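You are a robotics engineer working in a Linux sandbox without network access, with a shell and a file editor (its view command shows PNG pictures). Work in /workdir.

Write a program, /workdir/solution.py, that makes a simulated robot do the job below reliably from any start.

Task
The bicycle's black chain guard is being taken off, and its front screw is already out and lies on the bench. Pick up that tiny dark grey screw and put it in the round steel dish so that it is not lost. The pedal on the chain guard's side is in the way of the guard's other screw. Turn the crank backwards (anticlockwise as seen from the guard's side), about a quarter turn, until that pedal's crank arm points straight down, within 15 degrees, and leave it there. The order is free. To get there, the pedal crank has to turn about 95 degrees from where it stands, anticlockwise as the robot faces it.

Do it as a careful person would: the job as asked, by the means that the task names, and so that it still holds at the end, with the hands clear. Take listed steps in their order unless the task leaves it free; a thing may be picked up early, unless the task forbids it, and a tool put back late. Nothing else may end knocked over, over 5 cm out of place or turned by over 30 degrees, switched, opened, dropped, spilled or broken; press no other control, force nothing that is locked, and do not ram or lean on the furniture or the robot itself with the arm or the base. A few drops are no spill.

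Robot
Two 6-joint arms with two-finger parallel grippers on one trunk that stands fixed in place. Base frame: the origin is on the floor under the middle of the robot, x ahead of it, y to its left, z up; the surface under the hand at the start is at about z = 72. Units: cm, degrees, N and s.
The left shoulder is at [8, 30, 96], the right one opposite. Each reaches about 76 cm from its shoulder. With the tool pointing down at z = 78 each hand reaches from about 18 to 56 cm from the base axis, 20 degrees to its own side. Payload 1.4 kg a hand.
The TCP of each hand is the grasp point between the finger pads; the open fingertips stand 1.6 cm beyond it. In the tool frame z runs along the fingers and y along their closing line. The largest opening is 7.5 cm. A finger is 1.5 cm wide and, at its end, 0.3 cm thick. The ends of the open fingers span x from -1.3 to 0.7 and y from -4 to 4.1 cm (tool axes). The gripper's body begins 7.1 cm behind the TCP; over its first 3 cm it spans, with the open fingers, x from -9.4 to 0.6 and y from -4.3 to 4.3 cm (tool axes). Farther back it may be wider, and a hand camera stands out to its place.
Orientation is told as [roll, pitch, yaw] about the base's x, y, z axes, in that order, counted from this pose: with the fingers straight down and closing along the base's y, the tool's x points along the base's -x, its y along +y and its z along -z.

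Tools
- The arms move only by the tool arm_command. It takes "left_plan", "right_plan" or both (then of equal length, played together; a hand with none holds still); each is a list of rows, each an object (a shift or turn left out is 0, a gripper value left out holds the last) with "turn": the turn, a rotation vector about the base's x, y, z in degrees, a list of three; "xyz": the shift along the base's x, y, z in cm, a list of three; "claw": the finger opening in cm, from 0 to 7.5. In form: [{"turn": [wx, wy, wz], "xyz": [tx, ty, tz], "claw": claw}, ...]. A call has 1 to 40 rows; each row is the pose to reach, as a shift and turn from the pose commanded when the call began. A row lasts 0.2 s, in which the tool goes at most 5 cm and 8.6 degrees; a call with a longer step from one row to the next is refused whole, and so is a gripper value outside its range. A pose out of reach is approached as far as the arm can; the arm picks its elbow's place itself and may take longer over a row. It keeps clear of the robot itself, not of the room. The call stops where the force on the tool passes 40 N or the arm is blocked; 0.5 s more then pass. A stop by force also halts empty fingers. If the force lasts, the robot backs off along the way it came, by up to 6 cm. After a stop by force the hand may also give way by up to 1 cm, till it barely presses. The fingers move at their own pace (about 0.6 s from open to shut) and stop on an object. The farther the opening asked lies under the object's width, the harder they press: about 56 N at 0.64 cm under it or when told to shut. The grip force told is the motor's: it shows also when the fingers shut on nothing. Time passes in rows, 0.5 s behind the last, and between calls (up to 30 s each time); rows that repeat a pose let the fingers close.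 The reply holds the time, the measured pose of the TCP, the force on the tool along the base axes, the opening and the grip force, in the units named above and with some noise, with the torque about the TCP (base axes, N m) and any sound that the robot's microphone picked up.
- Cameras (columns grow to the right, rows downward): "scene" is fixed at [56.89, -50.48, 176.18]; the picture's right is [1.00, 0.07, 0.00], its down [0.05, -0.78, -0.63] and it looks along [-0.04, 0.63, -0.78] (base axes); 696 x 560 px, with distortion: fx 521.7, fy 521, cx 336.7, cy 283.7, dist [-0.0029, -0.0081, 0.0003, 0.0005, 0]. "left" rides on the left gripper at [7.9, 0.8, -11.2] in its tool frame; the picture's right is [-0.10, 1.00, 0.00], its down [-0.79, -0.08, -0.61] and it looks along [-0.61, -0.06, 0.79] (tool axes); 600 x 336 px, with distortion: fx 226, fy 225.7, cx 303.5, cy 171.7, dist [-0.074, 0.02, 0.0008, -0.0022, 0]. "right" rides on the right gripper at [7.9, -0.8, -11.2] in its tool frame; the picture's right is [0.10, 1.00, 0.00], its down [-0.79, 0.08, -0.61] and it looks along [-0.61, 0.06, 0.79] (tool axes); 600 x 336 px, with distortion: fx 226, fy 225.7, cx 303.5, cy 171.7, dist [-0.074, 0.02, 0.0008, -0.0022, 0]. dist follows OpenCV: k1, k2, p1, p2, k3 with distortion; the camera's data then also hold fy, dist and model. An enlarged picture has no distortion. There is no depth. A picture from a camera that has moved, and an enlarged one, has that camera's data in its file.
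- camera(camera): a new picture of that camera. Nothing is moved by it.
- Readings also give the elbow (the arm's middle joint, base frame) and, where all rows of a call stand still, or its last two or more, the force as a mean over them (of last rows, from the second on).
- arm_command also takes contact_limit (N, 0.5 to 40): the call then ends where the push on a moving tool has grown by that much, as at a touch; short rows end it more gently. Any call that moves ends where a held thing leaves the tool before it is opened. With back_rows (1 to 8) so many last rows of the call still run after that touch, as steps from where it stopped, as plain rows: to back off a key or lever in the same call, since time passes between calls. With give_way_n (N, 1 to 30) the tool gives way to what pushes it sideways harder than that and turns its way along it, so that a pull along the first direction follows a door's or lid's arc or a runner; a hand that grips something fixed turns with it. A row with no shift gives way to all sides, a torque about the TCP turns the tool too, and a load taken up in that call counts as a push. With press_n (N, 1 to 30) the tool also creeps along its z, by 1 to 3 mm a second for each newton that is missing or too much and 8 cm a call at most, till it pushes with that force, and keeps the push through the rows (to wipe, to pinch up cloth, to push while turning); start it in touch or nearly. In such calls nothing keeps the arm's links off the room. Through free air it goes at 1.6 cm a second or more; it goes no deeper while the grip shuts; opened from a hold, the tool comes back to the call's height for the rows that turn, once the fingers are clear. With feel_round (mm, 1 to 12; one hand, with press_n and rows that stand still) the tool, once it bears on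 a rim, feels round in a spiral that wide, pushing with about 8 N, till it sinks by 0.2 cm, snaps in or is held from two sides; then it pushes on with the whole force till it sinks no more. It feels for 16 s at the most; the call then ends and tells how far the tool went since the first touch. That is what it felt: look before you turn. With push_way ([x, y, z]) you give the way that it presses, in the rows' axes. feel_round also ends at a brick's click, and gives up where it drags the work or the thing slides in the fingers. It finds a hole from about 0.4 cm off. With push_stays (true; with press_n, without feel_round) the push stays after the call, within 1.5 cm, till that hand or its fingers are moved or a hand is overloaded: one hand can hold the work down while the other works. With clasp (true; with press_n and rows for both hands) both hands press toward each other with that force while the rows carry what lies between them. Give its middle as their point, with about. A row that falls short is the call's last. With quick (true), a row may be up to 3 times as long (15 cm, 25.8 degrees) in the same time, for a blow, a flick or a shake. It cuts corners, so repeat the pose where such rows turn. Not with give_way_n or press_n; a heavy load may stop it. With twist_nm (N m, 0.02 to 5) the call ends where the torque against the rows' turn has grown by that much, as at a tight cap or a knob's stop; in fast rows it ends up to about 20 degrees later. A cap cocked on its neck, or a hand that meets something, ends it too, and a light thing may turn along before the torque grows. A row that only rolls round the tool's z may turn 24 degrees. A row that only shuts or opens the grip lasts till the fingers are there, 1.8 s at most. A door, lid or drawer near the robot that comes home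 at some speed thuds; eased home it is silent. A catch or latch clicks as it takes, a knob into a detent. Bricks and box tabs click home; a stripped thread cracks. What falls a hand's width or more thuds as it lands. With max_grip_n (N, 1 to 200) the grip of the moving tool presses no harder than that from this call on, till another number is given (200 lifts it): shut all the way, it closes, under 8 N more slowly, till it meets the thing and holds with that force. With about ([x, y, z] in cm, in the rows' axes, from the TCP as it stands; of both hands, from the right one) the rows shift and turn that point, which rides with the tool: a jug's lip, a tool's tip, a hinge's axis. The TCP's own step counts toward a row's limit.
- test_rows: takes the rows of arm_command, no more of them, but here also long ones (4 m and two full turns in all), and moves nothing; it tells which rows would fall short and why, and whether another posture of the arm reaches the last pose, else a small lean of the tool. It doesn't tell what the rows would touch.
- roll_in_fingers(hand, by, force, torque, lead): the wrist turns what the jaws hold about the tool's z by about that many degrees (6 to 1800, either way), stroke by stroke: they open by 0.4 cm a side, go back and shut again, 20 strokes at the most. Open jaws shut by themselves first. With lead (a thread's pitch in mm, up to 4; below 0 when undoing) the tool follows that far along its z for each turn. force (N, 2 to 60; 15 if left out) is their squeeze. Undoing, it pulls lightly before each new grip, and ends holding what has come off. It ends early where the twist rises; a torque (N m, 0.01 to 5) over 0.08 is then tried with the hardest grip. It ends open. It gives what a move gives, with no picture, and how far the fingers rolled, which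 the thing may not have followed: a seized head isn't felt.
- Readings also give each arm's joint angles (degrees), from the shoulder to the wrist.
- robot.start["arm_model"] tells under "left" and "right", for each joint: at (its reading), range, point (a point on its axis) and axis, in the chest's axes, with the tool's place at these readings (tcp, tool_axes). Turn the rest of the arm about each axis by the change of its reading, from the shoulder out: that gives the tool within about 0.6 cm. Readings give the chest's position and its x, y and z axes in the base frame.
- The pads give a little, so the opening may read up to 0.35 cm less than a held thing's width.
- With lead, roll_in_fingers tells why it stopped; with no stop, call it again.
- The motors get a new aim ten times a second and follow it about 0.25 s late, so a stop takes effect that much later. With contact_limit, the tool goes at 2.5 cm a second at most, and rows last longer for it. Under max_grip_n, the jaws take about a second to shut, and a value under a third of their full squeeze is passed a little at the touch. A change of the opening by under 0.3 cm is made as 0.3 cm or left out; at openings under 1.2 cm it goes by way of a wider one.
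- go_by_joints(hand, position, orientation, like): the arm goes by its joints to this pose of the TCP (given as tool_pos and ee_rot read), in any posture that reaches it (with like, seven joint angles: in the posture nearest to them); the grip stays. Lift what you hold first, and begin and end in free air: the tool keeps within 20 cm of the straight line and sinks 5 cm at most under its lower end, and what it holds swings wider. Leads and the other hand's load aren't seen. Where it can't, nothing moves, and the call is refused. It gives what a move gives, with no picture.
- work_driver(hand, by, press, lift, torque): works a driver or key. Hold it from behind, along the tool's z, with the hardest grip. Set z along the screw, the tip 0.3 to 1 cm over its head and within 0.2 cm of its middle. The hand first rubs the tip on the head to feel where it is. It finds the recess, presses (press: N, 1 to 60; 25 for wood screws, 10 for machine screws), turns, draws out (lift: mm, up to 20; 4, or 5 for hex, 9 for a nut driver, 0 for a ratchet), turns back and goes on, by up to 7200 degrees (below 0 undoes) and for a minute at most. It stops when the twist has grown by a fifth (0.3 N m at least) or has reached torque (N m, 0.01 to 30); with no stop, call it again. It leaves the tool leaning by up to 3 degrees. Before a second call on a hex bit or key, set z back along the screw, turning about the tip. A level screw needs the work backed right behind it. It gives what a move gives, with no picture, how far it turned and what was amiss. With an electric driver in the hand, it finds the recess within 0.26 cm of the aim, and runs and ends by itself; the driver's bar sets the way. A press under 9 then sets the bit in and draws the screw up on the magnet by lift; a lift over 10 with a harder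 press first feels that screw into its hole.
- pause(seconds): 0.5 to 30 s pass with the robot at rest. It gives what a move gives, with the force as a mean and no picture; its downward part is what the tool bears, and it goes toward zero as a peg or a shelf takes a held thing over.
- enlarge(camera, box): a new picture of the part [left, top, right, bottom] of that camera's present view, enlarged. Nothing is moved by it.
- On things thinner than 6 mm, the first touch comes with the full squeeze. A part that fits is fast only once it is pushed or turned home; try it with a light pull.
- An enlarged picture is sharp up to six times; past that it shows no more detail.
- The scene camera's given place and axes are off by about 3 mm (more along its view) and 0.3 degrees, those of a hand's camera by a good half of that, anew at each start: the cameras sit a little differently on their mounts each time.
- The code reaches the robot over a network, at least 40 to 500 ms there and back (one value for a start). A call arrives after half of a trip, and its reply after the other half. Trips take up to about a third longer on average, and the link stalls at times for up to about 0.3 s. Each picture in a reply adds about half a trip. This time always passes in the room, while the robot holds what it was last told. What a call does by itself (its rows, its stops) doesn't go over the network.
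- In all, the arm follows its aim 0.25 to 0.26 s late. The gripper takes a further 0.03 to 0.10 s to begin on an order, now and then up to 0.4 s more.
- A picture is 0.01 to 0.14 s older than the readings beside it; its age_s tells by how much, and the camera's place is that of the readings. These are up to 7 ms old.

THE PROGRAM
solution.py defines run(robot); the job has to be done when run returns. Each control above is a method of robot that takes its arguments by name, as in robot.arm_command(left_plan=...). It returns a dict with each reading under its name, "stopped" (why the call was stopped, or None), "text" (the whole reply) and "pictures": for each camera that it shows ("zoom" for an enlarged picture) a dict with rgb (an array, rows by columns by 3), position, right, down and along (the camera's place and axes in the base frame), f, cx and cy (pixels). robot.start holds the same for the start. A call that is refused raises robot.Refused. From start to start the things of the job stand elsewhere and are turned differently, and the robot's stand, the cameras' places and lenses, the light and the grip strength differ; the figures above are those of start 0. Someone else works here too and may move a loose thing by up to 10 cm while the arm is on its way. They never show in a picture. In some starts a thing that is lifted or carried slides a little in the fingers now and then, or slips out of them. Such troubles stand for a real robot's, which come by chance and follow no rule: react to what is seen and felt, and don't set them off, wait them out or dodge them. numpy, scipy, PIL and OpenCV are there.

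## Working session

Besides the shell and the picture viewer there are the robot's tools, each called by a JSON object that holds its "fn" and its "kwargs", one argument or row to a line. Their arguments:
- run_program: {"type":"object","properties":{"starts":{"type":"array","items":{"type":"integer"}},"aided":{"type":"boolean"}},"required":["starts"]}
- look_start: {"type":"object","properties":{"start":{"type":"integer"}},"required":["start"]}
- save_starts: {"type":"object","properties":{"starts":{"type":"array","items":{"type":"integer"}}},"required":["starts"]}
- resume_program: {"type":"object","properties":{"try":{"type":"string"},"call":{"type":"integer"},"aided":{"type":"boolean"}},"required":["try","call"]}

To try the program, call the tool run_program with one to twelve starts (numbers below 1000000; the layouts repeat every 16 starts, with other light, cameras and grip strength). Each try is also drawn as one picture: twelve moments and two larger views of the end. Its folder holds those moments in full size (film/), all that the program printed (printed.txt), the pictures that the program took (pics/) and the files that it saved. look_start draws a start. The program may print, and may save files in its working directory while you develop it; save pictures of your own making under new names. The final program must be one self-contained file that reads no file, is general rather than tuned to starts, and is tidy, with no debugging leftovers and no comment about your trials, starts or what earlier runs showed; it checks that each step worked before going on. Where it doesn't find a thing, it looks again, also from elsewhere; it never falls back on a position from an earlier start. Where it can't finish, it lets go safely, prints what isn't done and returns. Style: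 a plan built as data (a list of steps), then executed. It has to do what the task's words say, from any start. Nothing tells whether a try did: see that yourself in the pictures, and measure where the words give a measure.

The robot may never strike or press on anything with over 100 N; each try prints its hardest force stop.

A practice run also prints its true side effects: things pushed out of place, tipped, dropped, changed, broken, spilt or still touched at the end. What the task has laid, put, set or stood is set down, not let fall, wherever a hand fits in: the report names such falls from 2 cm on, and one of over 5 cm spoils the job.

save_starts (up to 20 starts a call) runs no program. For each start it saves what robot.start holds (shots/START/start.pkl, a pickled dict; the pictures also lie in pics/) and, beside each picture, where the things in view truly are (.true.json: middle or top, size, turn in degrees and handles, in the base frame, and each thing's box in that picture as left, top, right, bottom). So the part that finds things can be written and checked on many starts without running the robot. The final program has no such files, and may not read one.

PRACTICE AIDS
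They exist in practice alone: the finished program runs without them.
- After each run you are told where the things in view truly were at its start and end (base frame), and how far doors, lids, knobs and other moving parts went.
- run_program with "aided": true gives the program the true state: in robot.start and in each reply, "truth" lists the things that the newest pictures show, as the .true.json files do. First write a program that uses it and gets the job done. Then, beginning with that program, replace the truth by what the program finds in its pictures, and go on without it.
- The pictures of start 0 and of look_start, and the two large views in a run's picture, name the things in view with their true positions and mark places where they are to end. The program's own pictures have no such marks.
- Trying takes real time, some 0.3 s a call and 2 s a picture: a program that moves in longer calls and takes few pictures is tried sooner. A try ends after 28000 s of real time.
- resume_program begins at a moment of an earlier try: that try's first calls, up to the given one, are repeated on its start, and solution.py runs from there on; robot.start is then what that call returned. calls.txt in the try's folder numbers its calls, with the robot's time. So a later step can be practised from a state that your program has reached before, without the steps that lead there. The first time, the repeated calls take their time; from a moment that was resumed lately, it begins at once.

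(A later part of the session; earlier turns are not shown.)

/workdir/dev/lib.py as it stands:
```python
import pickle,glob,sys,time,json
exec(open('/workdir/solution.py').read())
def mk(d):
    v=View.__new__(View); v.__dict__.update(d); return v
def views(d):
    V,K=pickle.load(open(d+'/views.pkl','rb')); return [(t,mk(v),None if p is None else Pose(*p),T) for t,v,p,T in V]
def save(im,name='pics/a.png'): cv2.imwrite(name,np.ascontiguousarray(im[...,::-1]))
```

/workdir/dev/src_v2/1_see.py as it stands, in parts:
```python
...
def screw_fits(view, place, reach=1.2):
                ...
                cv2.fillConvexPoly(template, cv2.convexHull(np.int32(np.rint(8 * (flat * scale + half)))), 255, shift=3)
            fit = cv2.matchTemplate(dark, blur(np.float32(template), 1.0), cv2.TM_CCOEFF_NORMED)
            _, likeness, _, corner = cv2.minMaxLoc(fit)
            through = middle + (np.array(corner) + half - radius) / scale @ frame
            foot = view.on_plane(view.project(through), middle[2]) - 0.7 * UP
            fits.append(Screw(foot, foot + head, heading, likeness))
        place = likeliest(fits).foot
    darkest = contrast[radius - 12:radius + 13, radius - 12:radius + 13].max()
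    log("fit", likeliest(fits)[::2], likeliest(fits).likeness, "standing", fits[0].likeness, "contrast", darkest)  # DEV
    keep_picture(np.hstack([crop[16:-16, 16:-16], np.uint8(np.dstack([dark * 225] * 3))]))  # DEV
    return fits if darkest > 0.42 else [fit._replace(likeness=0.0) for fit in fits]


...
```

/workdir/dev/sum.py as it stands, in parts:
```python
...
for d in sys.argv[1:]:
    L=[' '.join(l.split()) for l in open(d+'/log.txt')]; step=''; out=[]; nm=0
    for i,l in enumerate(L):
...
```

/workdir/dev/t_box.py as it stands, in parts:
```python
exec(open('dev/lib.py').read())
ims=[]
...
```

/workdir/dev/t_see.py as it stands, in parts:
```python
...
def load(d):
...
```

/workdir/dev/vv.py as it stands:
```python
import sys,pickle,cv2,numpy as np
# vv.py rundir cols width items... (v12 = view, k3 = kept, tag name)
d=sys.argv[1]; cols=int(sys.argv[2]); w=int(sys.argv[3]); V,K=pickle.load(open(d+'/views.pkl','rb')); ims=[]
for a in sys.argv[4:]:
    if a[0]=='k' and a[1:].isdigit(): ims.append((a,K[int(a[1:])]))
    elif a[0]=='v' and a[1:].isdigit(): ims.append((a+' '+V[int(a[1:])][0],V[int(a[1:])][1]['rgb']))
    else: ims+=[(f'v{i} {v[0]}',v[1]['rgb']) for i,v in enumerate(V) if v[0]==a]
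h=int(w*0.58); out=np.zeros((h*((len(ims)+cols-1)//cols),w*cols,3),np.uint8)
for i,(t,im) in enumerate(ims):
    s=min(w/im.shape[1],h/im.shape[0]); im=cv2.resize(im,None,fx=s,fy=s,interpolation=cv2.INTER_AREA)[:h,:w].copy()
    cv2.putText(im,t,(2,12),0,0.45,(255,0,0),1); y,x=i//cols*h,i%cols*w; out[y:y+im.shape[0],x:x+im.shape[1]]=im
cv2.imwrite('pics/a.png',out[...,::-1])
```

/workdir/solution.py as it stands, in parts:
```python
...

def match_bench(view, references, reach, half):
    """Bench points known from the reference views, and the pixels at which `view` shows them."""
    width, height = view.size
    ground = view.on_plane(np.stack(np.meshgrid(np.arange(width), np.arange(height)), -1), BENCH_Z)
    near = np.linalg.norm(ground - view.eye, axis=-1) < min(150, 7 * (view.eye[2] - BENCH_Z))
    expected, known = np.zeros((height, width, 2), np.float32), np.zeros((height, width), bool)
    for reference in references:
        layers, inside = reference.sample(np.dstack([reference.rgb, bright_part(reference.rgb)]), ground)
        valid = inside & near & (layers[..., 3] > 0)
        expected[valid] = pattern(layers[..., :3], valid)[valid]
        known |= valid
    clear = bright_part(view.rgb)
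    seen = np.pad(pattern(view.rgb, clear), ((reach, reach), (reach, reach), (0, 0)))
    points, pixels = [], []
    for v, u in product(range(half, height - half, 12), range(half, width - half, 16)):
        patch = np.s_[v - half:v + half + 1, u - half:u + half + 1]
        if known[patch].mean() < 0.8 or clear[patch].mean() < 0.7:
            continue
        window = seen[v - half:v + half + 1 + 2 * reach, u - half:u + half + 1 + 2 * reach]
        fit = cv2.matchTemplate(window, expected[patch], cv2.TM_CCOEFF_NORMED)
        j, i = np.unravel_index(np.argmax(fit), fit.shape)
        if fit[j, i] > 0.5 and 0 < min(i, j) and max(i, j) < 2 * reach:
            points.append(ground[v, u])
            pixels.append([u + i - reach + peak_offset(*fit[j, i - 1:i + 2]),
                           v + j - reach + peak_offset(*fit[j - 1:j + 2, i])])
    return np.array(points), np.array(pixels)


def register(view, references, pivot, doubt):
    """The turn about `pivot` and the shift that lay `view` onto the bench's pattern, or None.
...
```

{"fn": "run_program", "kwargs": {
  "starts": [104,105,106,107,108,109,110,111,112,113,114,115]
}}

```text
start 104: the program ran to its end; ended at 256 s after 146 calls; force stops 0; side effects: none; picture: runs/015_start104/film.png
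truly, at the start (base frame, cm): front guard screw middle [52.8, -3.0, 72.7], turned 104.0 degrees; steel parts dish middle [63.8, -16.8, 74.1], turned 117.0 degrees; pedal crank middle [73.4, 5.1, 105.8], turned to 44.0 degrees (shut 0.0, open 360.0); flat screwdriver middle [48.4, -41.5, 73.1], turned -60.0 degrees; right pedal middle [59.8, 23.0, 107.1], turned to -0.0 degrees (shut 0.0, open 360.0); brown rag middle [72.2, 41.2, 73.5], its own corners [[77.3, 43.5, 72.1], [74.8, 51.2, 72.0], [70.0, 42.9, 72.1], [78.1, 36.1, 72.1]], 25% lying open; rear brake stirrup middle [74.5, 19.6, 105.3], slid to -0.0 (shut 0.0, open 0.4); chain guard middle [69.5, 19.0, 111.3], turned -90.0 degrees; bicycle stand middle [74.9, 53.4, 88.6], turned to -0.0 degrees (shut 0.0, open 72.0); front wheel middle [70.3, -56.6, 106.2], turned to 0.9 degrees (shut 0.0, open 360.0)
truly, at the end (base frame, cm): front guard screw middle [68.1, -13.3, 73.8], turned 100.0 degrees; steel parts dish middle [68.2, -13.2, 74.1], turned 114.0 degrees; pedal crank middle [73.4, 5.1, 105.8], turned to -47.6 degrees (shut 0.0, open 360.0); flat screwdriver middle [48.4, -41.5, 73.1], turned -60.0 degrees; right pedal middle [59.7, 6.0, 88.0], turned to 91.6 degrees (shut 0.0, open 360.0)
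truly, parts that move: pedal crank turns from 0 (shut) to 360 (open) degrees: 44 at the start, -47.6 to 44 on the way, -47.6 at the end; right pedal turns from 0 (shut) to 360 (open) degrees: -0 at the start, -6.1 to 91.6 on the way, 91.6 at the end; rear brake stirrup slides from 0 (shut) to 4 (open) mm: -0 at the start, -0 to -0 on the way, -0 at the end; bicycle stand turns from 0 (shut) to 72 (open) degrees: -0 at the start, -0 to -0 on the way, -0 at the end; front wheel turns from 0 (shut) to 360 (open) degrees: 0.9 at the start, 0.9 to 0.9 on the way, 0.9 at the end; long brake rod slides from -1 (shut) to 5 (open) mm: -0 at the start, -0 to -0 on the way, -0 at the end; front guard bracket turns from 0 (shut) to 0 (open) degrees: -0 at the start, -0 to -0 on the way, -0 at the end; rear guard bracket turns from 0 (shut) to 0 (open) degrees: -0 at the start, -0 to -0 on the way, -0 at the end
Trying to put the screw in the dish: the dish has been moved.
The screw is in the dish and the crank points down.

start 105: the program ran to its end; ended at 189 s after 102 calls; force stops 0; side effects: none; picture: runs/015_start105/film.png
truly, at the start (base frame, cm): front guard screw middle [59.5, -0.9, 72.7], turned -114.0 degrees; steel parts dish middle [66.9, -16.4, 74.1], turned 18.0 degrees; pedal crank middle [78.4, 0.1, 105.8], turned to 44.0 degrees (shut 0.0, open 360.0); flat screwdriver middle [53.4, -38.3, 73.1], turned -60.0 degrees; right pedal middle [64.8, 18.0, 107.1], turned to -0.0 degrees (shut 0.0, open 360.0); brown rag middle [77.2, 36.2, 73.5], its own corners [[82.3, 38.5, 72.1], [79.8, 46.2, 72.0], [75.0, 37.9, 72.1], [83.1, 31.1, 72.1]], 25% lying open; bicycle stand middle [79.9, 48.4, 88.6], turned to -0.0 degrees (shut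 0.0, open 72.0)
truly, at the end (base frame, cm): front guard screw middle [67.2, -16.4, 74.1], turned -131.0 degrees; steel parts dish middle [66.9, -16.4, 74.1], turned 18.0 degrees; pedal crank middle [78.4, 0.1, 105.8], turned to -48.5 degrees (shut 0.0, open 360.0); flat screwdriver middle [53.4, -38.3, 73.1], turned -60.0 degrees
truly, parts that move: pedal crank turns from 0 (shut) to 360 (open) degrees: 44 at the start, -48.5 to 44 on the way, -48.5 at the end; right pedal turns from 0 (shut) to 360 (open) degrees: -0 at the start, -0.8 to 94.7 on the way, 94.7 at the end; bicycle stand turns from 0 (shut) to 72 (open) degrees: -0 at the start, -0 to -0 on the way, -0 at the end; rear guard bracket turns from 0 (shut) to 0 (open) degrees: -0 at the start, -0 to -0 on the way, -0 at the end; lower bell crank turns from -1 (shut) to 5 (open) degrees: -0 at the start, -0 to -0 on the way, -0 at the end; rear brake stirrup slides from 0 (shut) to 4 (open) mm: -0 at the start, -0 to -0 on the way, -0 at the end; pliers handle turns from -13 (shut) to 22 (open) degrees: -0 at the start, -0 to -0 on the way, -0 at the end; left pedal turns from 0 (shut) to 360 (open) degrees: -0 at the start, -0 to -0 on the way, -0 at the end
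The screw is in the dish and the crank points down.

start 106: the program ran to its end; ended at 174 s after 103 calls; force stops 0; side effects: none; picture: runs/015_start106/film.png
truly, at the start (base frame, cm): front guard screw middle [61.6, 3.9, 72.7], turned -47.0 degrees; steel parts dish middle [47.0, -16.2, 74.1], turned 14.0 degrees; pedal crank middle [73.4, 0.1, 105.8], turned to 44.0 degrees (shut 0.0, open 360.0); flat screwdriver middle [48.4, -39.5, 73.1], turned -60.0 degrees; right pedal middle [59.8, 18.0, 107.1], turned to -0.0 degrees (shut 0.0, open 360.0); brown rag middle [72.2, 36.2, 73.5], its own corners [[77.3, 38.5, 72.1], [74.8, 46.2, 72.0], [70.0, 37.9, 72.1], [78.1, 31.1, 72.1]], 25% lying open; rear guard screw middle [68.3, 23.4, 112.7], turned -90.0 degrees; bicycle stand middle [74.9, 48.4, 88.6], turned to -0.0 degrees (shut 0.0, open 72.0); rear brake stirrup middle [74.5, 14.6, 105.3], slid to -0.0 (shut 0.0, open 0.4); chain guard middle [69.5, 14.0, 111.3], turned -90.0 degrees; rear sprocket middle [70.2, 50.2, 111.2], turned to 105.5 degrees (shut 0.0, open 360.0)
truly, at the end (base frame, cm): front guard screw middle [47.3, -16.2, 74.1], turned -80.0 degrees; steel parts dish middle [47.0, -16.2, 74.1], turned 14.0 degrees; pedal crank middle [73.4, 0.1, 105.8], turned to -47.7 degrees (shut 0.0, open 360.0); flat screwdriver middle [48.4, -39.5, 73.1], turned -60.0 degrees
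truly, parts that move: pedal crank turns from 0 (shut) to 360 (open) degrees: 44 at the start, -47.7 to 44 on the way, -47.7 at the end; right pedal turns from 0 (shut) to 360 (open) degrees: -0 at the start, -0 to 100.8 on the way, 100.8 at the end; bicycle stand turns from 0 (shut) to 72 (open) degrees: -0 at the start, -0 to -0 on the way, -0 at the end; rear brake stirrup slides from 0 (shut) to 4 (open) mm: -0 at the start, -0 to -0 on the way, -0 at the end; rear sprocket turns from 0 (shut) to 360 (open) degrees: 105.5 at the start, 105.1 to 105.5 on the way, 105.1 at the end; long brake rod slides from -1 (shut) to 5 (open) mm: -0 at the start, -0 to -0 on the way, -0 at the end; lower bell crank turns from -1 (shut) to 5 (open) degrees: -0 at the start, -0 to -0 on the way, -0 at the end; rear guard bracket turns from 0 (shut) to 0 (open) degrees: -0 at the start, -0 to -0 on the way, -0 at the end
The screw is in the dish and the crank points down.

start 107: the program ran to its end; ended at 205 s after 102 calls; force stops 0; side effects: none; picture: runs/015_start107/film.png
truly, at the start (base frame, cm): front guard screw middle [54.7, 4.5, 72.7], turned 103.0 degrees; steel parts dish middle [53.2, -11.9, 74.1], turned -150.0 degrees; pedal crank middle [68.4, -4.9, 105.8], turned to 44.0 degrees (shut 0.0, open 360.0); flat screwdriver middle [43.4, -33.5, 73.1], turned -60.0 degrees; right pedal middle [54.8, 13.0, 107.1], turned to -0.0 degrees (shut 0.0, open 360.0); brown rag middle [67.2, 31.2, 73.5], its own corners [[72.3, 33.5, 72.1], [69.8, 41.2, 72.0], [65.0, 32.9, 72.1], [73.1, 26.1, 72.1]], 25% lying open; bicycle stand middle [69.9, 43.4, 88.6], turned to -0.0 degrees (shut 0.0, open 72.0); rear sprocket middle [65.2, 45.2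, 111.2], turned to 105.5 degrees (shut 0.0, open 360.0); rear brake stirrup middle [69.5, 9.6, 105.3], slid to -0.0 (shut 0.0, open 0.4); lower bell crank middle [67.2, -11.2, 110.0], turned to -0.0 degrees (shut -1.0, open 5.0); rear wheel middle [69.9, 45.1, 111.2], turned to 0.0 degrees (shut 0.0, open 360.0); chain guard middle [64.5, 9.0, 111.3], turned -90.0 degrees; pliers handle middle [78.7, 18.6, 72.9], turned to -0.0 degrees (shut -13.0, open 22.0)
truly, at the end (base frame, cm): front guard screw middle [53.9, -12.0, 73.8], turned 76.0 degrees; steel parts dish middle [53.2, -11.9, 74.1], turned -150.0 degrees; pedal crank middle [68.4, -4.9, 105.8], turned to -51.0 degrees (shut 0.0, open 360.0); flat screwdriver middle [43.4, -33.5, 73.1], turned -60.0 degrees; right pedal middle [54.7, -5.0, 88.0], turned to 96.4 degrees (shut 0.0, open 360.0); rear guard bracket middle [63.6, 19.2, 111.0], turned to -0.0 degrees (shut 0.0, open 0.0); rear guard screw middle [63.3, 18.4, 112.7], turned -90.0 degrees; stand catch middle [61.8, 48.6, 109.1], turned to -0.0 degrees (shut 0.0, open 90.0); rear sprocket middle [65.2, 45.2, 111.2], turned to -122.4 degrees (shut 0.0, open 360.0)
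truly, parts that move: pedal crank turns from 0 (shut) to 360 (open) degrees: 44 at the start, -51 to 44 on the way, -51 at the end; right pedal turns from 0 (shut) to 360 (open) degrees: -0 at the start, -1.3 to 96.4 on the way, 96.4 at the end; bicycle stand turns from 0 (shut) to 72 (open) degrees: -0 at the start, -0 to -0 on the way, -0 at the end; rear sprocket turns from 0 (shut) to 360 (open) degrees: 105.5 at the start, -122.4 to 105.5 on the way, -122.4 at the end; rear brake stirrup slides from 0 (shut) to 4 (open) mm: -0 at the start, -0 to -0 on the way, -0 at the end; lower bell crank turns from -1 (shut) to 5 (open) degrees: -0 at the start, -0 to -0 on the way, -0 at the end; rear wheel turns from 0 (shut) to 360 (open) degrees: 0 at the start, 0 to 0.2 on the way, 0.2 at the end; pliers handle turns from -13 (shut) to 22 (open) degrees: -0 at the start, -0 to -0 on the way, -0 at the end
The screw is in the dish and the crank points down.

start 108: the program ran to its end; ended at 172 s after 103 calls; force stops 0; side effects: none; picture: runs/015_start108/film.png
truly, at the start (base frame, cm): front guard screw middle [55.7, -8.6, 72.7], turned 138.0 degrees; steel parts dish middle [50.5, -19.1, 74.1], turned -81.0 degrees; pedal crank middle [73.4, 5.1, 105.8], turned to 44.0 degrees (shut 0.0, open 360.0); flat screwdriver middle [48.4, -43.6, 73.1], turned -60.0 degrees; right pedal middle [59.8, 23.0, 107.1], turned to -0.0 degrees (shut 0.0, open 360.0); brown rag middle [72.2, 41.2, 73.5], its own corners [[77.3, 43.5, 72.1], [74.8, 51.2, 72.0], [70.0, 42.9, 72.1], [78.1, 36.1, 72.1]], 25% lying open; rear brake stirrup middle [74.5, 19.6, 105.3], slid to -0.0 (shut 0.0, open 0.4); chain guard middle [69.5, 19.0, 111.3], turned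 -90.0 degrees; bicycle stand middle [74.9, 53.4, 88.6], turned to -0.0 degrees (shut 0.0, open 72.0); front wheel middle [70.3, -56.6, 106.2], turned to 0.9 degrees (shut 0.0, open 360.0)
truly, at the end (base frame, cm): front guard screw middle [50.8, -18.8, 74.1], turned 97.0 degrees; steel parts dish middle [50.5, -19.1, 74.1], turned -81.0 degrees; pedal crank middle [73.4, 5.1, 105.8], turned to -49.5 degrees (shut 0.0, open 360.0); flat screwdriver middle [48.4, -43.6, 73.1], turned -60.0 degrees; right pedal middle [59.7, 5.4, 88.0], turned to 97.3 degrees (shut 0.0, open 360.0)
truly, parts that move: pedal crank turns from 0 (shut) to 360 (open) degrees: 44 at the start, -49.5 to 44 on the way, -49.5 at the end; right pedal turns from 0 (shut) to 360 (open) degrees: -0 at the start, -0.5 to 97.4 on the way, 97.3 at the end; rear brake stirrup slides from 0 (shut) to 4 (open) mm: -0 at the start, -0 to -0 on the way, -0 at the end; bicycle stand turns from 0 (shut) to 72 (open) degrees: -0 at the start, -0 to -0 on the way, -0 at the end; front wheel turns from 0 (shut) to 360 (open) degrees: 0.9 at the start, 0.9 to 0.9 on the way, 0.9 at the end; long brake rod slides from -1 (shut) to 5 (open) mm: -0 at the start, -0 to -0 on the way, -0 at the end; front guard bracket turns from 0 (shut) to 0 (open) degrees: -0 at the start, -0 to -0 on the way, -0 at the end; rear guard bracket turns from 0 (shut) to 0 (open) degrees: -0 at the start, -0 to -0 on the way, -0 at the end
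The screw is in the dish and the crank points down.

start 109: the program ran to its end; ended at 181 s after 103 calls; force stops 0; side effects: none; picture: runs/015_start109/film.png
truly, at the start (base frame, cm): front guard screw middle [66.7, -3.3, 72.7], turned -139.0 degrees; steel parts dish middle [53.0, -23.9, 74.1], turned -168.0 degrees; pedal crank middle [73.4, -4.9, 105.8], turned to 44.0 degrees (shut 0.0, open 360.0); flat screwdriver middle [59.0, -47.6, 73.1], turned -60.0 degrees; right pedal middle [59.8, 13.0, 107.1], turned to -0.0 degrees (shut 0.0, open 360.0); brown rag middle [72.2, 31.2, 73.5], its own corners [[77.3, 33.5, 72.1], [74.8, 41.2, 72.0], [70.0, 32.9, 72.1], [78.1, 26.1, 72.1]], 25% lying open; bicycle stand middle [74.9, 43.4, 88.6], turned to -0.0 degrees (shut 0.0, open 72.0); stand catch middle [66.8, 48.6, 109.1], turned to -0.0 degrees (shut 0.0, open 90.0); rear sprocket middle [70.2, 45.2, 111.2], turned to 105.5 degrees (shut 0.0, open 360.0); lower bell crank middle [72.2, -11.2, 110.0], turned to -0.0 degrees (shut -1.0, open 5.0); rear brake stirrup middle [74.5, 9.6, 105.3], slid to -0.0 (shut 0.0, open 0.4); rear wheel middle [74.9, 45.1, 111.2], turned to 0.0 degrees (shut 0.0, open 360.0)
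truly, at the end (base frame, cm): front guard screw middle [53.0, -24.5, 73.8], turned -122.0 degrees; steel parts dish middle [53.0, -23.9, 74.1], turned -168.0 degrees; pedal crank middle [73.4, -4.9, 105.8], turned to -50.2 degrees (shut 0.0, open 360.0); flat screwdriver middle [59.0, -47.6, 73.1], turned -60.0 degrees; right pedal middle [59.7, -4.8, 88.0], turned to 95.0 degrees (shut 0.0, open 360.0)
truly, parts that move: pedal crank turns from 0 (shut) to 360 (open) degrees: 44 at the start, -50.2 to 44 on the way, -50.2 at the end; right pedal turns from 0 (shut) to 360 (open) degrees: -0 at the start, -0 to 95 on the way, 95 at the end; bicycle stand turns from 0 (shut) to 72 (open) degrees: -0 at the start, -0 to -0 on the way, -0 at the end; stand catch turns from 0 (shut) to 90 (open) degrees: -0 at the start, -0 to -0 on the way, -0 at the end; rear sprocket turns from 0 (shut) to 360 (open) degrees: 105.5 at the start, -120.4 to 105.5 on the way, -120.4 at the end; lower bell crank turns from -1 (shut) to 5 (open) degrees: -0 at the start, -0 to -0 on the way, -0 at the end; rear brake stirrup slides from 0 (shut) to 4 (open) mm: -0 at the start, -0 to -0 on the way, -0 at the end; rear wheel turns from 0 (shut) to 360 (open) degrees: 0 at the start, 0 to 0.1 on the way, 0.1 at the end
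The screw is in the dish and the crank points down.

start 110: the program ran to its end; ended at 158 s after 102 calls; force stops 0; side effects: none; picture: runs/015_start110/film.png
truly, at the start (base frame, cm): front guard screw middle [55.1, 7.7, 72.7], turned -172.0 degrees; steel parts dish middle [46.3, -9.4, 74.1], turned -11.0 degrees; pedal crank middle [73.4, 0.1, 105.8], turned to 44.0 degrees (shut 0.0, open 360.0); flat screwdriver middle [48.4, -30.9, 73.1], turned -60.0 degrees; right pedal middle [59.8, 18.0, 107.1], turned to -0.0 degrees (shut 0.0, open 360.0); brown rag middle [72.2, 36.2, 73.5], its own corners [[77.3, 38.5, 72.1], [74.8, 46.2, 72.0], [70.0, 37.9, 72.1], [78.1, 31.1, 72.1]], 25% lying open; bicycle stand middle [74.9, 48.4, 88.6], turned to -0.0 degrees (shut 0.0, open 72.0); rear brake stirrup middle [74.5, 14.6, 105.3], slid to -0.0 (shut 0.0, open 0.4); chain guard middle [69.5, 14.0, 111.3], turned -90.0 degrees; rear sprocket middle [70.2, 50.2, 111.2], turned to 105.5 degrees (shut 0.0, open 360.0)
truly, at the end (base frame, cm): front guard screw middle [46.4, -9.2, 74.1], turned 161.0 degrees; steel parts dish middle [46.3, -9.4, 74.1], turned -10.0 degrees; pedal crank middle [73.4, 0.1, 105.8], turned to -48.4 degrees (shut 0.0, open 360.0); flat screwdriver middle [48.4, -30.9, 73.1], turned -60.0 degrees
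truly, parts that move: pedal crank turns from 0 (shut) to 360 (open) degrees: 44 at the start, -48.4 to 44 on the way, -48.4 at the end; right pedal turns from 0 (shut) to 360 (open) degrees: -0 at the start, -4.9 to 92.5 on the way, 92.5 at the end; bicycle stand turns from 0 (shut) to 72 (open) degrees: -0 at the start, -0 to -0 on the way, -0 at the end; rear brake stirrup slides from 0 (shut) to 4 (open) mm: -0 at the start, -0 to -0 on the way, -0 at the end; rear sprocket turns from 0 (shut) to 360 (open) degrees: 105.5 at the start, 102.8 to 105.5 on the way, 102.8 at the end; front guard bracket turns from 0 (shut) to 0 (open) degrees: -0 at the start, -0 to -0 on the way, -0 at the end; long brake rod slides from -1 (shut) to 5 (open) mm: -0 at the start, -0 to -0 on the way, -0 at the end; lower bell crank turns from -1 (shut) to 5 (open) degrees: -0 at the start, -0 to -0 on the way, -0 at the end
The screw is in the dish and the crank points down.

start 111: the program ran to its end; ended at 168 s after 113 calls; force stops 0; side effects: none; picture: runs/015_start111/film.png
truly, at the start (base frame, cm): front guard screw middle [64.3, -2.2, 72.7], turned 117.0 degrees; steel parts dish middle [65.9, -21.7, 74.1], turned -7.0 degrees; pedal crank middle [73.4, 0.1, 105.8], turned to 44.0 degrees (shut 0.0, open 360.0); flat screwdriver middle [52.2, -42.6, 73.1], turned -60.0 degrees; right pedal middle [59.8, 18.0, 107.1], turned to -0.0 degrees (shut 0.0, open 360.0); brown rag middle [72.2, 36.2, 73.5], its own corners [[77.3, 38.5, 72.1], [74.8, 46.2, 72.0], [70.0, 37.9, 72.1], [78.1, 31.1, 72.1]], 25% lying open; bicycle stand middle [74.9, 48.4, 88.6], turned to -0.0 degrees (shut 0.0, open 72.0); chain guard middle [69.5, 14.0, 111.3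], turned -90.0 degrees
truly, at the end (base frame, cm): front guard screw middle [65.9, -21.9, 74.1], turned 100.0 degrees; steel parts dish middle [65.9, -21.7, 74.1], turned -7.0 degrees; pedal crank middle [73.4, 0.1, 105.8], turned to -48.9 degrees (shut 0.0, open 360.0); flat screwdriver middle [52.2, -42.6, 73.1], turned -60.0 degrees
truly, parts that move: pedal crank turns from 0 (shut) to 360 (open) degrees: 44 at the start, -48.9 to 44 on the way, -48.9 at the end; right pedal turns from 0 (shut) to 360 (open) degrees: -0 at the start, -0 to 94.1 on the way, 94 at the end; bicycle stand turns from 0 (shut) to 72 (open) degrees: -0 at the start, -0 to -0 on the way, -0 at the end; rear brake stirrup slides from 0 (shut) to 4 (open) mm: -0 at the start, -0 to -0 on the way, -0 at the end; front guard bracket turns from 0 (shut) to 0 (open) degrees: -0 at the start, -0 to -0 on the way, -0 at the end; lower bell crank turns from -1 (shut) to 5 (open) degrees: -0 at the start, -0 to -0 on the way, -0 at the end; rear guard bracket turns from 0 (shut) to 0 (open) degrees: -0 at the start, -0 to -0 on the way, -0 at the end; stand catch turns from 0 (shut) to 90 (open) degrees: -0 at the start, -0 to -0 on the way, -0 at the end
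Trying to put the screw in the dish: a hand's picture does not match the bench.
The screw is in the dish and the crank points down.

start 112: the program ran to its end; ended at 158 s after 102 calls; force stops 0; side effects: none; picture: runs/015_start112/film.png
truly, at the start (base frame, cm): front guard screw middle [59.3, 2.3, 72.7], turned -46.0 degrees; steel parts dish middle [62.1, -12.5, 74.1], turned -16.0 degrees; pedal crank middle [73.4, 0.1, 105.8], turned to 44.0 degrees (shut 0.0, open 360.0); flat screwdriver middle [48.4, -39.6, 73.1], turned -60.0 degrees; right pedal middle [59.8, 18.0, 107.1], turned to -0.0 degrees (shut 0.0, open 360.0); brown rag middle [72.2, 36.2, 73.5], its own corners [[77.3, 38.5, 72.1], [74.8, 46.2, 72.0], [70.0, 37.9, 72.1], [78.1, 31.1, 72.1]], 25% lying open; bicycle stand middle [74.9, 48.4, 88.6], turned to -0.0 degrees (shut 0.0, open 72.0); stand catch middle [66.8, 53.6, 109.1], turned to -0.0 degrees (shut 0.0, open 90.0); rear brake stirrup middle [74.5, 14.6, 105.3], slid to -0.0 (shut 0.0, open 0.4); rear sprocket middle [70.2, 50.2, 111.2], turned to 105.5 degrees (shut 0.0, open 360.0); chain guard middle [69.5, 14.0, 111.3], turned -90.0 degrees
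truly, at the end (base frame, cm): front guard screw middle [61.8, -12.3, 74.1], turned -59.0 degrees; steel parts dish middle [62.1, -12.5, 74.1], turned -16.0 degrees; pedal crank middle [73.4, 0.1, 105.8], turned to -48.5 degrees (shut 0.0, open 360.0); flat screwdriver middle [48.4, -39.6, 73.1], turned -60.0 degrees
truly, parts that move: pedal crank turns from 0 (shut) to 360 (open) degrees: 44 at the start, -48.5 to 44 on the way, -48.5 at the end; right pedal turns from 0 (shut) to 360 (open) degrees: -0 at the start, -1.2 to 93.4 on the way, 93.4 at the end; bicycle stand turns from 0 (shut) to 72 (open) degrees: -0 at the start, -0 to -0 on the way, -0 at the end; stand catch turns from 0 (shut) to 90 (open) degrees: -0 at the start, -0 to -0 on the way, -0 at the end; rear brake stirrup slides from 0 (shut) to 4 (open) mm: -0 at the start, -0 to -0 on the way, -0 at the end; rear sprocket turns from 0 (shut) to 360 (open) degrees: 105.5 at the start, 104.5 to 105.5 on the way, 104.5 at the end; front guard bracket turns from 0 (shut) to 0 (open) degrees: -0 at the start, -0 to -0 on the way, -0 at the end; long brake rod slides from -1 (shut) to 5 (open) mm: -0 at the start, -0 to -0 on the way, -0 at the end
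The screw is in the dish and the crank points down.

start 113: the program ran to its end; ended at 150 s after 105 calls; force stops 0; side effects: none; picture: runs/015_start113/film.png
truly, at the start (base frame, cm): front guard screw middle [60.3, -5.8, 72.7], turned -75.0 degrees; steel parts dish middle [63.8, -21.6, 74.1], turned -124.0 degrees; pedal crank middle [73.4, 5.1, 105.8], turned to 44.0 degrees (shut 0.0, open 360.0); flat screwdriver middle [48.4, -42.7, 73.1], turned -60.0 degrees; right pedal middle [59.8, 23.0, 107.1], turned to -0.0 degrees (shut 0.0, open 360.0); brown rag middle [72.2, 41.2, 73.5], its own corners [[77.3, 43.5, 72.1], [74.8, 51.2, 72.0], [70.0, 42.9, 72.1], [78.1, 36.1, 72.1]], 25% lying open; chain guard middle [69.5, 19.0, 111.3], turned -90.0 degrees; bicycle stand middle [74.9, 53.4, 88.6], turned to -0.0 degrees (shut 0.0, open 72.0); front wheel middle [70.3, -56.6, 106.2], turned to 0.9 degrees (shut 0.0, open 360.0)
truly, at the end (base frame, cm): front guard screw middle [63.9, -21.7, 74.1], turned -99.0 degrees; steel parts dish middle [63.8, -21.6, 74.1], turned -124.0 degrees; pedal crank middle [73.4, 5.1, 105.8], turned to -49.4 degrees (shut 0.0, open 360.0); flat screwdriver middle [48.4, -42.7, 73.1], turned -60.0 degrees; right pedal middle [59.7, 5.5, 88.0], turned to 96.2 degrees (shut 0.0, open 360.0)
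truly, parts that move: pedal crank turns from 0 (shut) to 360 (open) degrees: 44 at the start, -49.4 to 44 on the way, -49.4 at the end; right pedal turns from 0 (shut) to 360 (open) degrees: -0 at the start, -1.7 to 96.2 on the way, 96.2 at the end; bicycle stand turns from 0 (shut) to 72 (open) degrees: -0 at the start, -0 to -0 on the way, -0 at the end; front wheel turns from 0 (shut) to 360 (open) degrees: 0.9 at the start, 0.9 to 0.9 on the way, 0.9 at the end; long brake rod slides from -1 (shut) to 5 (open) mm: -0 at the start, -0 to -0 on the way, -0 at the end; rear guard bracket turns from 0 (shut) to 0 (open) degrees: -0 at the start, -0 to -0 on the way, -0 at the end; left pedal turns from 0 (shut) to 360 (open) degrees: -0 at the start, -0 to -0 on the way, -0 at the end; rear brake stirrup slides from 0 (shut) to 4 (open) mm: -0 at the start, -0 to -0 on the way, -0 at the end
The screw is in the dish and the crank points down.

start 114: the program ran to its end; ended at 187 s after 97 calls; force stops 0; side effects: none; picture: runs/015_start114/film.png
truly, at the start (base frame, cm): front guard screw middle [63.6, -6.9, 72.7], turned 121.0 degrees; steel parts dish middle [70.2, -21.1, 74.1], turned 10.0 degrees; pedal crank middle [78.4, 0.1, 105.8], turned to 44.0 degrees (shut 0.0, open 360.0); flat screwdriver middle [65.7, -42.6, 73.1], turned -60.0 degrees; right pedal middle [64.8, 18.0, 107.1], turned to -0.0 degrees (shut 0.0, open 360.0); brown rag middle [77.2, 36.2, 73.5], its own corners [[82.3, 38.5, 72.1], [79.8, 46.2, 72.0], [75.0, 37.9, 72.1], [83.1, 31.1, 72.1]], 25% lying open; bicycle stand middle [79.9, 48.4, 88.6], turned to -0.0 degrees (shut 0.0, open 72.0); stand catch middle [71.8, 53.6, 109.1], turned to -0.0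 degrees (shut 0.0, open 90.0)
truly, at the end (base frame, cm): front guard screw middle [70.3, -21.1, 74.1], turned 108.0 degrees; steel parts dish middle [70.2, -21.1, 74.1], turned 10.0 degrees; pedal crank middle [78.4, 0.1, 105.8], turned to -49.1 degrees (shut 0.0, open 360.0)
truly, parts that move: pedal crank turns from 0 (shut) to 360 (open) degrees: 44 at the start, -49.1 to 44 on the way, -49.1 at the end; right pedal turns from 0 (shut) to 360 (open) degrees: -0 at the start, -0 to 95.9 on the way, 95.9 at the end; bicycle stand turns from 0 (shut) to 72 (open) degrees: -0 at the start, -0 to -0 on the way, -0 at the end; stand catch turns from 0 (shut) to 90 (open) degrees: -0 at the start, -0 to -0 on the way, -0 at the end; rear guard bracket turns from 0 (shut) to 0 (open) degrees: -0 at the start, -0 to -0 on the way, -0 at the end; lower bell crank turns from -1 (shut) to 5 (open) degrees: -0 at the start, -0 to -0 on the way, -0 at the end; rear brake stirrup slides from 0 (shut) to 4 (open) mm: -0 at the start, -0 to -0 on the way, -0 at the end; left pedal turns from 0 (shut) to 360 (open) degrees: -0 at the start, -0 to -0 on the way, -0 at the end
The screw is in the dish and the crank points down.

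start 115: the program ran to its end; ended at 182 s after 111 calls; force stops 0; side effects: none; picture: runs/015_start115/film.png
truly, at the start (base frame, cm): front guard screw middle [57.5, 5.4, 72.7], turned 84.0 degrees; steel parts dish middle [63.7, -13.1, 74.1], turned 73.0 degrees; pedal crank middle [68.4, 5.1, 105.8], turned to 44.0 degrees (shut 0.0, open 360.0); flat screwdriver middle [48.7, -37.6, 73.1], turned -60.0 degrees; right pedal middle [54.8, 23.0, 107.1], turned to -0.0 degrees (shut 0.0, open 360.0); brown rag middle [67.2, 41.2, 73.5], its own corners [[72.3, 43.5, 72.1], [69.8, 51.2, 72.0], [65.0, 42.9, 72.1], [73.1, 36.1, 72.1]], 25% lying open; rear brake stirrup middle [69.5, 19.6, 105.3], slid to -0.0 (shut 0.0, open 0.4); chain guard middle [64.5, 19.0, 111.3], turned -90.0 degrees; bicycle stand middle [69.9, 53.4, 88.6], turned to -0.0 degrees (shut 0.0, open 72.0); front wheel middle [65.3, -56.6, 106.2], turned to 0.9 degrees (shut 0.0, open 360.0); stand catch middle [61.8, 58.6, 109.1], turned to -0.0 degrees (shut 0.0, open 90.0); pliers handle middle [78.7, 28.6, 72.9], turned to -0.0 degrees (shut -13.0, open 22.0); rear sprocket middle [65.2, 55.2, 111.2], turned to 105.5 degrees (shut 0.0, open 360.0)
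truly, at the end (base frame, cm): steel parts dish middle [63.7, -13.1, 74.1], turned 73.0 degrees; pedal crank middle [68.4, 5.1, 105.8], turned to -49.4 degrees (shut 0.0, open 360.0); flat screwdriver middle [48.7, -37.6, 73.1], turned -60.0 degrees; right pedal middle [54.7, 5.5, 88.0], turned to 94.6 degrees (shut 0.0, open 360.0); rear guard bracket middle [63.6, 29.2, 111.0], turned to -0.0 degrees (shut 0.0, open 0.0); rear guard screw middle [63.3, 28.4, 112.7], turned -90.0 degrees
truly, parts that move: pedal crank turns from 0 (shut) to 360 (open) degrees: 44 at the start, -49.4 to 44 on the way, -49.4 at the end; right pedal turns from 0 (shut) to 360 (open) degrees: -0 at the start, -0 to 94.6 on the way, 94.6 at the end; rear brake stirrup slides from 0 (shut) to 4 (open) mm: -0 at the start, -0 to -0 on the way, -0 at the end; bicycle stand turns from 0 (shut) to 72 (open) degrees: -0 at the start, -0 to -0 on the way, -0 at the end; front wheel turns from 0 (shut) to 360 (open) degrees: 0.9 at the start, 0.9 to 0.9 on the way, 0.9 at the end; stand catch turns from 0 (shut) to 90 (open) degrees: -0 at the start, -0 to -0 on the way, -0 at the end; pliers handle turns from -13 (shut) to 22 (open) degrees: -0 at the start, -0 to -0 on the way, -0 at the end; rear sprocket turns from 0 (shut) to 360 (open) degrees: 105.5 at the start, 102.8 to 105.5 on the way, 102.8 at the end
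The screw is in the dish and the crank points down.
```

```bash
cd /workdir; python3 dev/sum.py runs/015_start* | sed 's/agreed //; s/standing/s/; s/lying/l/; s/swing /sw/; s/tilt /t/; s/rating /r/; s/\.00//g' | cut -c1-420; grep -h "^look" runs/015_start111/log.txt | head -5; grep -n "unmatched" runs/015*/log.txt; python3 dev/vv.py runs/015_start111 3 500 v0 v1 v2 v3 v4 v5
```

```text
look left None
look right [[ 0.88 -3.18 1.11] [-0.32 0.98 0.58]]
look left [[1.47 0.75 0.12] [-0.06 1.72 0.5 ]]
look right [[-2.3 0.63 1.46] [0.27 0.8 0.07]]
look left [[-0.01 -1.46 0.05] [-0.36 -0.18 0.19]]
runs/015_start111/log.txt:8:  view 0 unmatched leftTraceback (most recent call last):
  File "/workdir/dev/sum.py", line 7, in <module>
    if step=='straddle_screw': out.append(f'n{nm} '+lastmiss+' toe '+lastmove.split('toe ')[1][:5])
                                                    ^^^^^^^^
NameError: name 'lastmiss' is not defined. Did you mean: 'lastmove'?
```

View /workdir/pics/a.png

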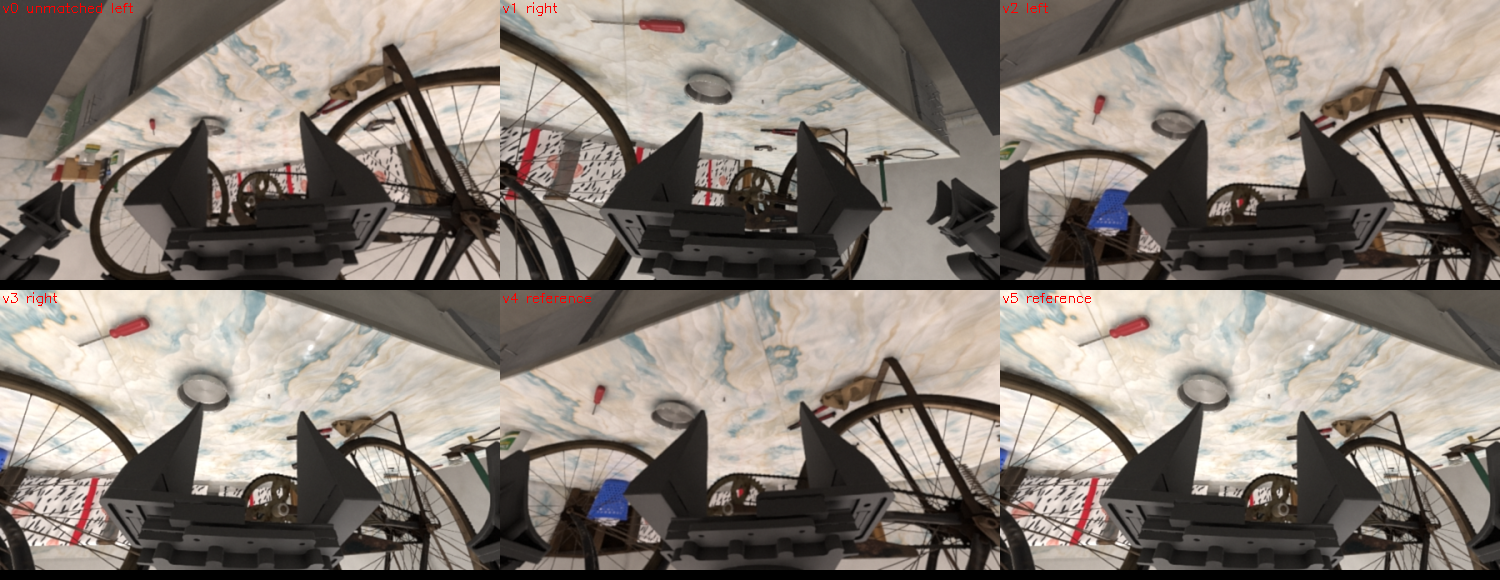

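```bash
cd /workdir; sed -i "s/step=''; out=\[\]; nm=0/step=''; out=[]; nm=0; lastmiss=''/" dev/sum.py; python3 dev/sum.py runs/015_start* | sed 's/agreed //; s/standing/s/; s/lying/l/; s/swing /sw/; s/tilt /t/; s/rating /r/; s/\.00//g; s/ bend [0-9.]*//; s/| D\[[^]]*\] \[[^]]*\] //' | cut -c1-330; cat > dev/t_reg.py <<'E'
src=open('dev/lib.py').read().replace("exec(open('/workdir/solution.py').read())","exec(open('/workdir/solution.py').read().replace('    if agreeing.sum() < 25','    print(len(agreeing),agreeing.sum(),change)\\n    if agreeing.sum() < 25').replace('        if len(points) < 12:','        print(reach,len(points),change)\\n        if len(points) < 12:'))")
exec(src)
V=views('runs/015_start111'); refs=[v for t,v,p,T in V if t=='reference'][2:5]
t,v,p,T=V[0]; print(register(v,refs,p.place,6))
E
python3 dev/t_reg.py
```

```text
015_start104 crank 5,36,20,18,23 | sure [0.95 0.07 0.06] | !!TROUBLE the dish has been moved
     | n1  toe 4.08  | crank 5,37,20,18,20 | sure [0.97 0.06 0.11] | 5 s 4.64 l 3.74 30 | n4 miss [ 0.05 -0.07 -0.1 ] toe 0.30  | w 0.87 | right sw0 t42.50 r1.80 room 3.43 | D[.73 .19] [.29 .37] | down n3 toe 2.06 | chk 0.92 | crank 4,36,19,20,23 | crank -87,39,20,33,29
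015_start105 crank 4,36,21,17,18 | sure [0.82 0.09 0.07] | 5 s 4.22 l 3.27 30 | n5 miss [-0.07 -0.01 -0.24] toe 0.44  | w 0.90 | right sw0 t40 r1.88 room 3.62 | D[.75 .52] [.29 .46] | down n3 toe 1.93 | chk 0.76 | crank 3,39,22,16,15 | crank -88,40,24,30,30
015_start106 crank 5,37,28,19,20 | sure [0.91 0.12 0.10] | 5 s 4.57 l 3.40 330 | n5 miss [ 0.06 0.07 -0.02] toe 0.22  | w 0.91 | left sw0 t37.50 r1.93 room 3.80 | D[.67 .6 ] [.28 .40] | down n3 toe 1.94 | chk 0.71 | crank 5,37,27,19,21 | crank -87,46,26,33,29
015_start107 crank 5,38,23,19,19 | sure [0.92 0.21 0.15] | 5 s 4.57 l 3.47 45 | n4 miss [0.03 0.01 0.08] toe 0.12  | w 0.92 | right sw0 t22.50 r1.92 room 4.16 | D[.73 .55] [.33 .42] | down n4 toe 1.69 | chk 0.83 | crank 5,38,22,20,20 | crank -90,38,25,29,30
015_start108 crank 4,39,23,19,18 | sure [0.70 0.04 0.01] | 5 s 4.30 l 3.43 240 | n4 miss [-0.01 0.04 0.02] toe 0.19  | w 0.94 | right sw-8 t20 r1.94 room 4.15 | D[.71 .52] [.32 .43] | down n4 toe 1.75 | chk 0.86 | crank 5,35,20,17,23 | crank -89,42,22,34,29
015_start109 crank 3,40,18,14,18 | sure [0.91 0.08 0.03] | 5 s 4.51 l 3.39 30 | n4 miss [-0.06 -0.06 0.03] toe 0.17  | w 0.85 | right sw0 t22.50 r1.93 room 4.16 | D[.7 .57] [.32 .55] | down n4 toe 1.73 | chk 0.85 | crank 3,40,18,14,16 | crank -89,38,26,32,33
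015_start110 crank 4,35,19,18,22 | sure [0.93 0.21 0] | 5 s 4.55 l 3.49 330 | n4 miss [0.24 0.02 0.06] toe 0.14  | w 0.92 | left sw0 t27.50 r1.91 room 4.17 | D[.71 .64] [.32 .52] | down n4 toe 1.57 | chk 0.81 | crank 5,34,19,16,21 | crank -88,38,23,35,28
015_start111 !map_bench:look left None | !!TROUBLE a hand's picture does not match the bench
     | crank 5,36,3,18,22 | sure [0.93 0.09 0.27] | 5 s 4.57 l 3.56 30 | n4 miss [ 0.07 -0.03 0.18] toe 0.02  | w 0.89 | right sw0 t37.50 r1.83 room 2.05 | D[.76 .47] [.35 .38] | down n5 toe 1.38 | chk 0.73 | crank 5,37,2,20,21 | crank -88,39,14,34,31
015_start112 crank 5,37,24,19,21 | sure [0.87 0.08 0.03] | 5 s 4.49 l 3.49 45 | n4 miss [ 0.2 -0.03 0.19] toe 0  | w 0.85 | right sw0 t30 r1.89 room 4.17 | D[.76 .52] [.30 .44] | down n4 toe 1.47 | chk 0.86 | crank 5,38,24,19,21 | crank -88,38,22,31,30
015_start113 crank 5,37,20,19,22 | sure [0.90 0.16 0.08] | 5 s 4.55 l 3.52 30 | n6 miss [-0.03 -0.02 -0.11] toe 0.32  | w 0.86 | right sw-8 t40 r1.86 room 2.27 | D[.75 .51] [.31 .44] | down n4 toe 1.79 | chk 0.73 | crank 5,36,20,20,23 | crank -89,42,-3,36,26
015_start114 crank 4,39,17,19,12 | sure [0.91] | 5 s 4.52 l 3.48 30 | n5 miss [-0.22 -0.03 0.05] toe 0.16  | w 0.92 | right sw0 t47.50 r1.81 room 2.93 | D[.71 .52] [.25 .52] | down n3 toe 2.0 | chk 0.71 | crank 3,39,17,18,11 | crank -89,40,21,33,30
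015_start115 crank 4,42,20,22,17 | sure [0.96 0.13 0.07] | 5 s 4.59 l 3.64 45 | n10 miss [-0.06 -0.03 0. ] toe 0.21  | w 0.84 | right sw-8 t45 r1.77 room 3.19 | D[.7 .2] [.31 .26] | down n4 toe 1.91 | chk 0.85 | crank 4,39,17,22,17 | crank -89,41,26,33,26
30 15 [0. 0. 0. 0. 0. 0.]
10 22 [-0.24 -1.43 -0.58  0.01  0.44 -0.01]
5 26 [-1.39 -0.58 -0.92  0.22  1.48  0.43]
26 24 [-1.42 -0.55 -1.05  0.14  1.63  0.55]
None
```

View /workdir/runs/015_start115/film.png

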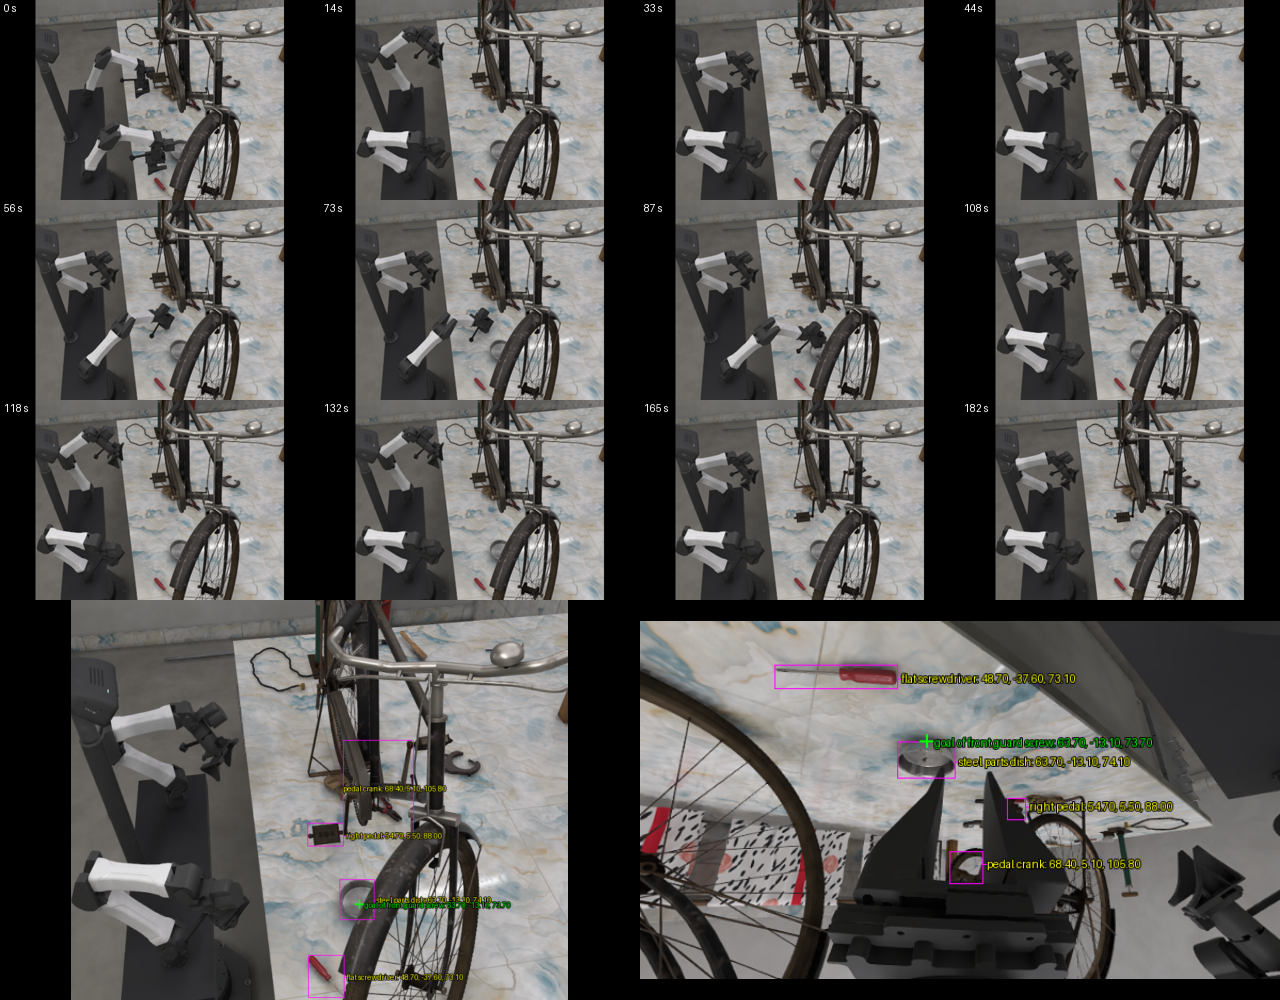

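```bash
cd /workdir; cat > dev/chk.py <<'E'
import sys,pickle,cv2,numpy as np
ims=[]
for d in sys.argv[1:]:
    V,K=pickle.load(open(d+'/views.pkl','rb')); c=[v for v in V if v[0]=='check']
    im=cv2.resize(c[-1][1]['rgb'],(300,180),interpolation=cv2.INTER_AREA) if c else np.zeros((180,300,3),np.uint8)
    im=np.ascontiguousarray(im[::-1,::-1]); cv2.putText(im,d.split('start')[1],(2,14),0,.5,(255,0,0)); ims.append(im)
ims+=[ims[0]*0]*(-len(ims)%4)
cv2.imwrite('pics/a.png',np.vstack([np.hstack(ims[i:i+4]) for i in range(0,len(ims),4)])[...,::-1])
E
python3 dev/chk.py runs/015_start*; ls runs/015_start115 runs/015_start115/pics | head -30
```

```text
runs/015_start115:
calls.txt
film
film.png
log.txt
moves.pkl
pics
printed.txt
solution.py
views.pkl

runs/015_start115/pics:
000_left.json
000_left.png
000_right.json
000_right.png
000_scene.json
000_scene.png
003_scene.json
003_scene.png
004_zoom.json
004_zoom.png
005_zoom.json
005_zoom.png
008_left.json
008_left.png
009_right.json
009_right.png
013_left.json
013_left.png
```

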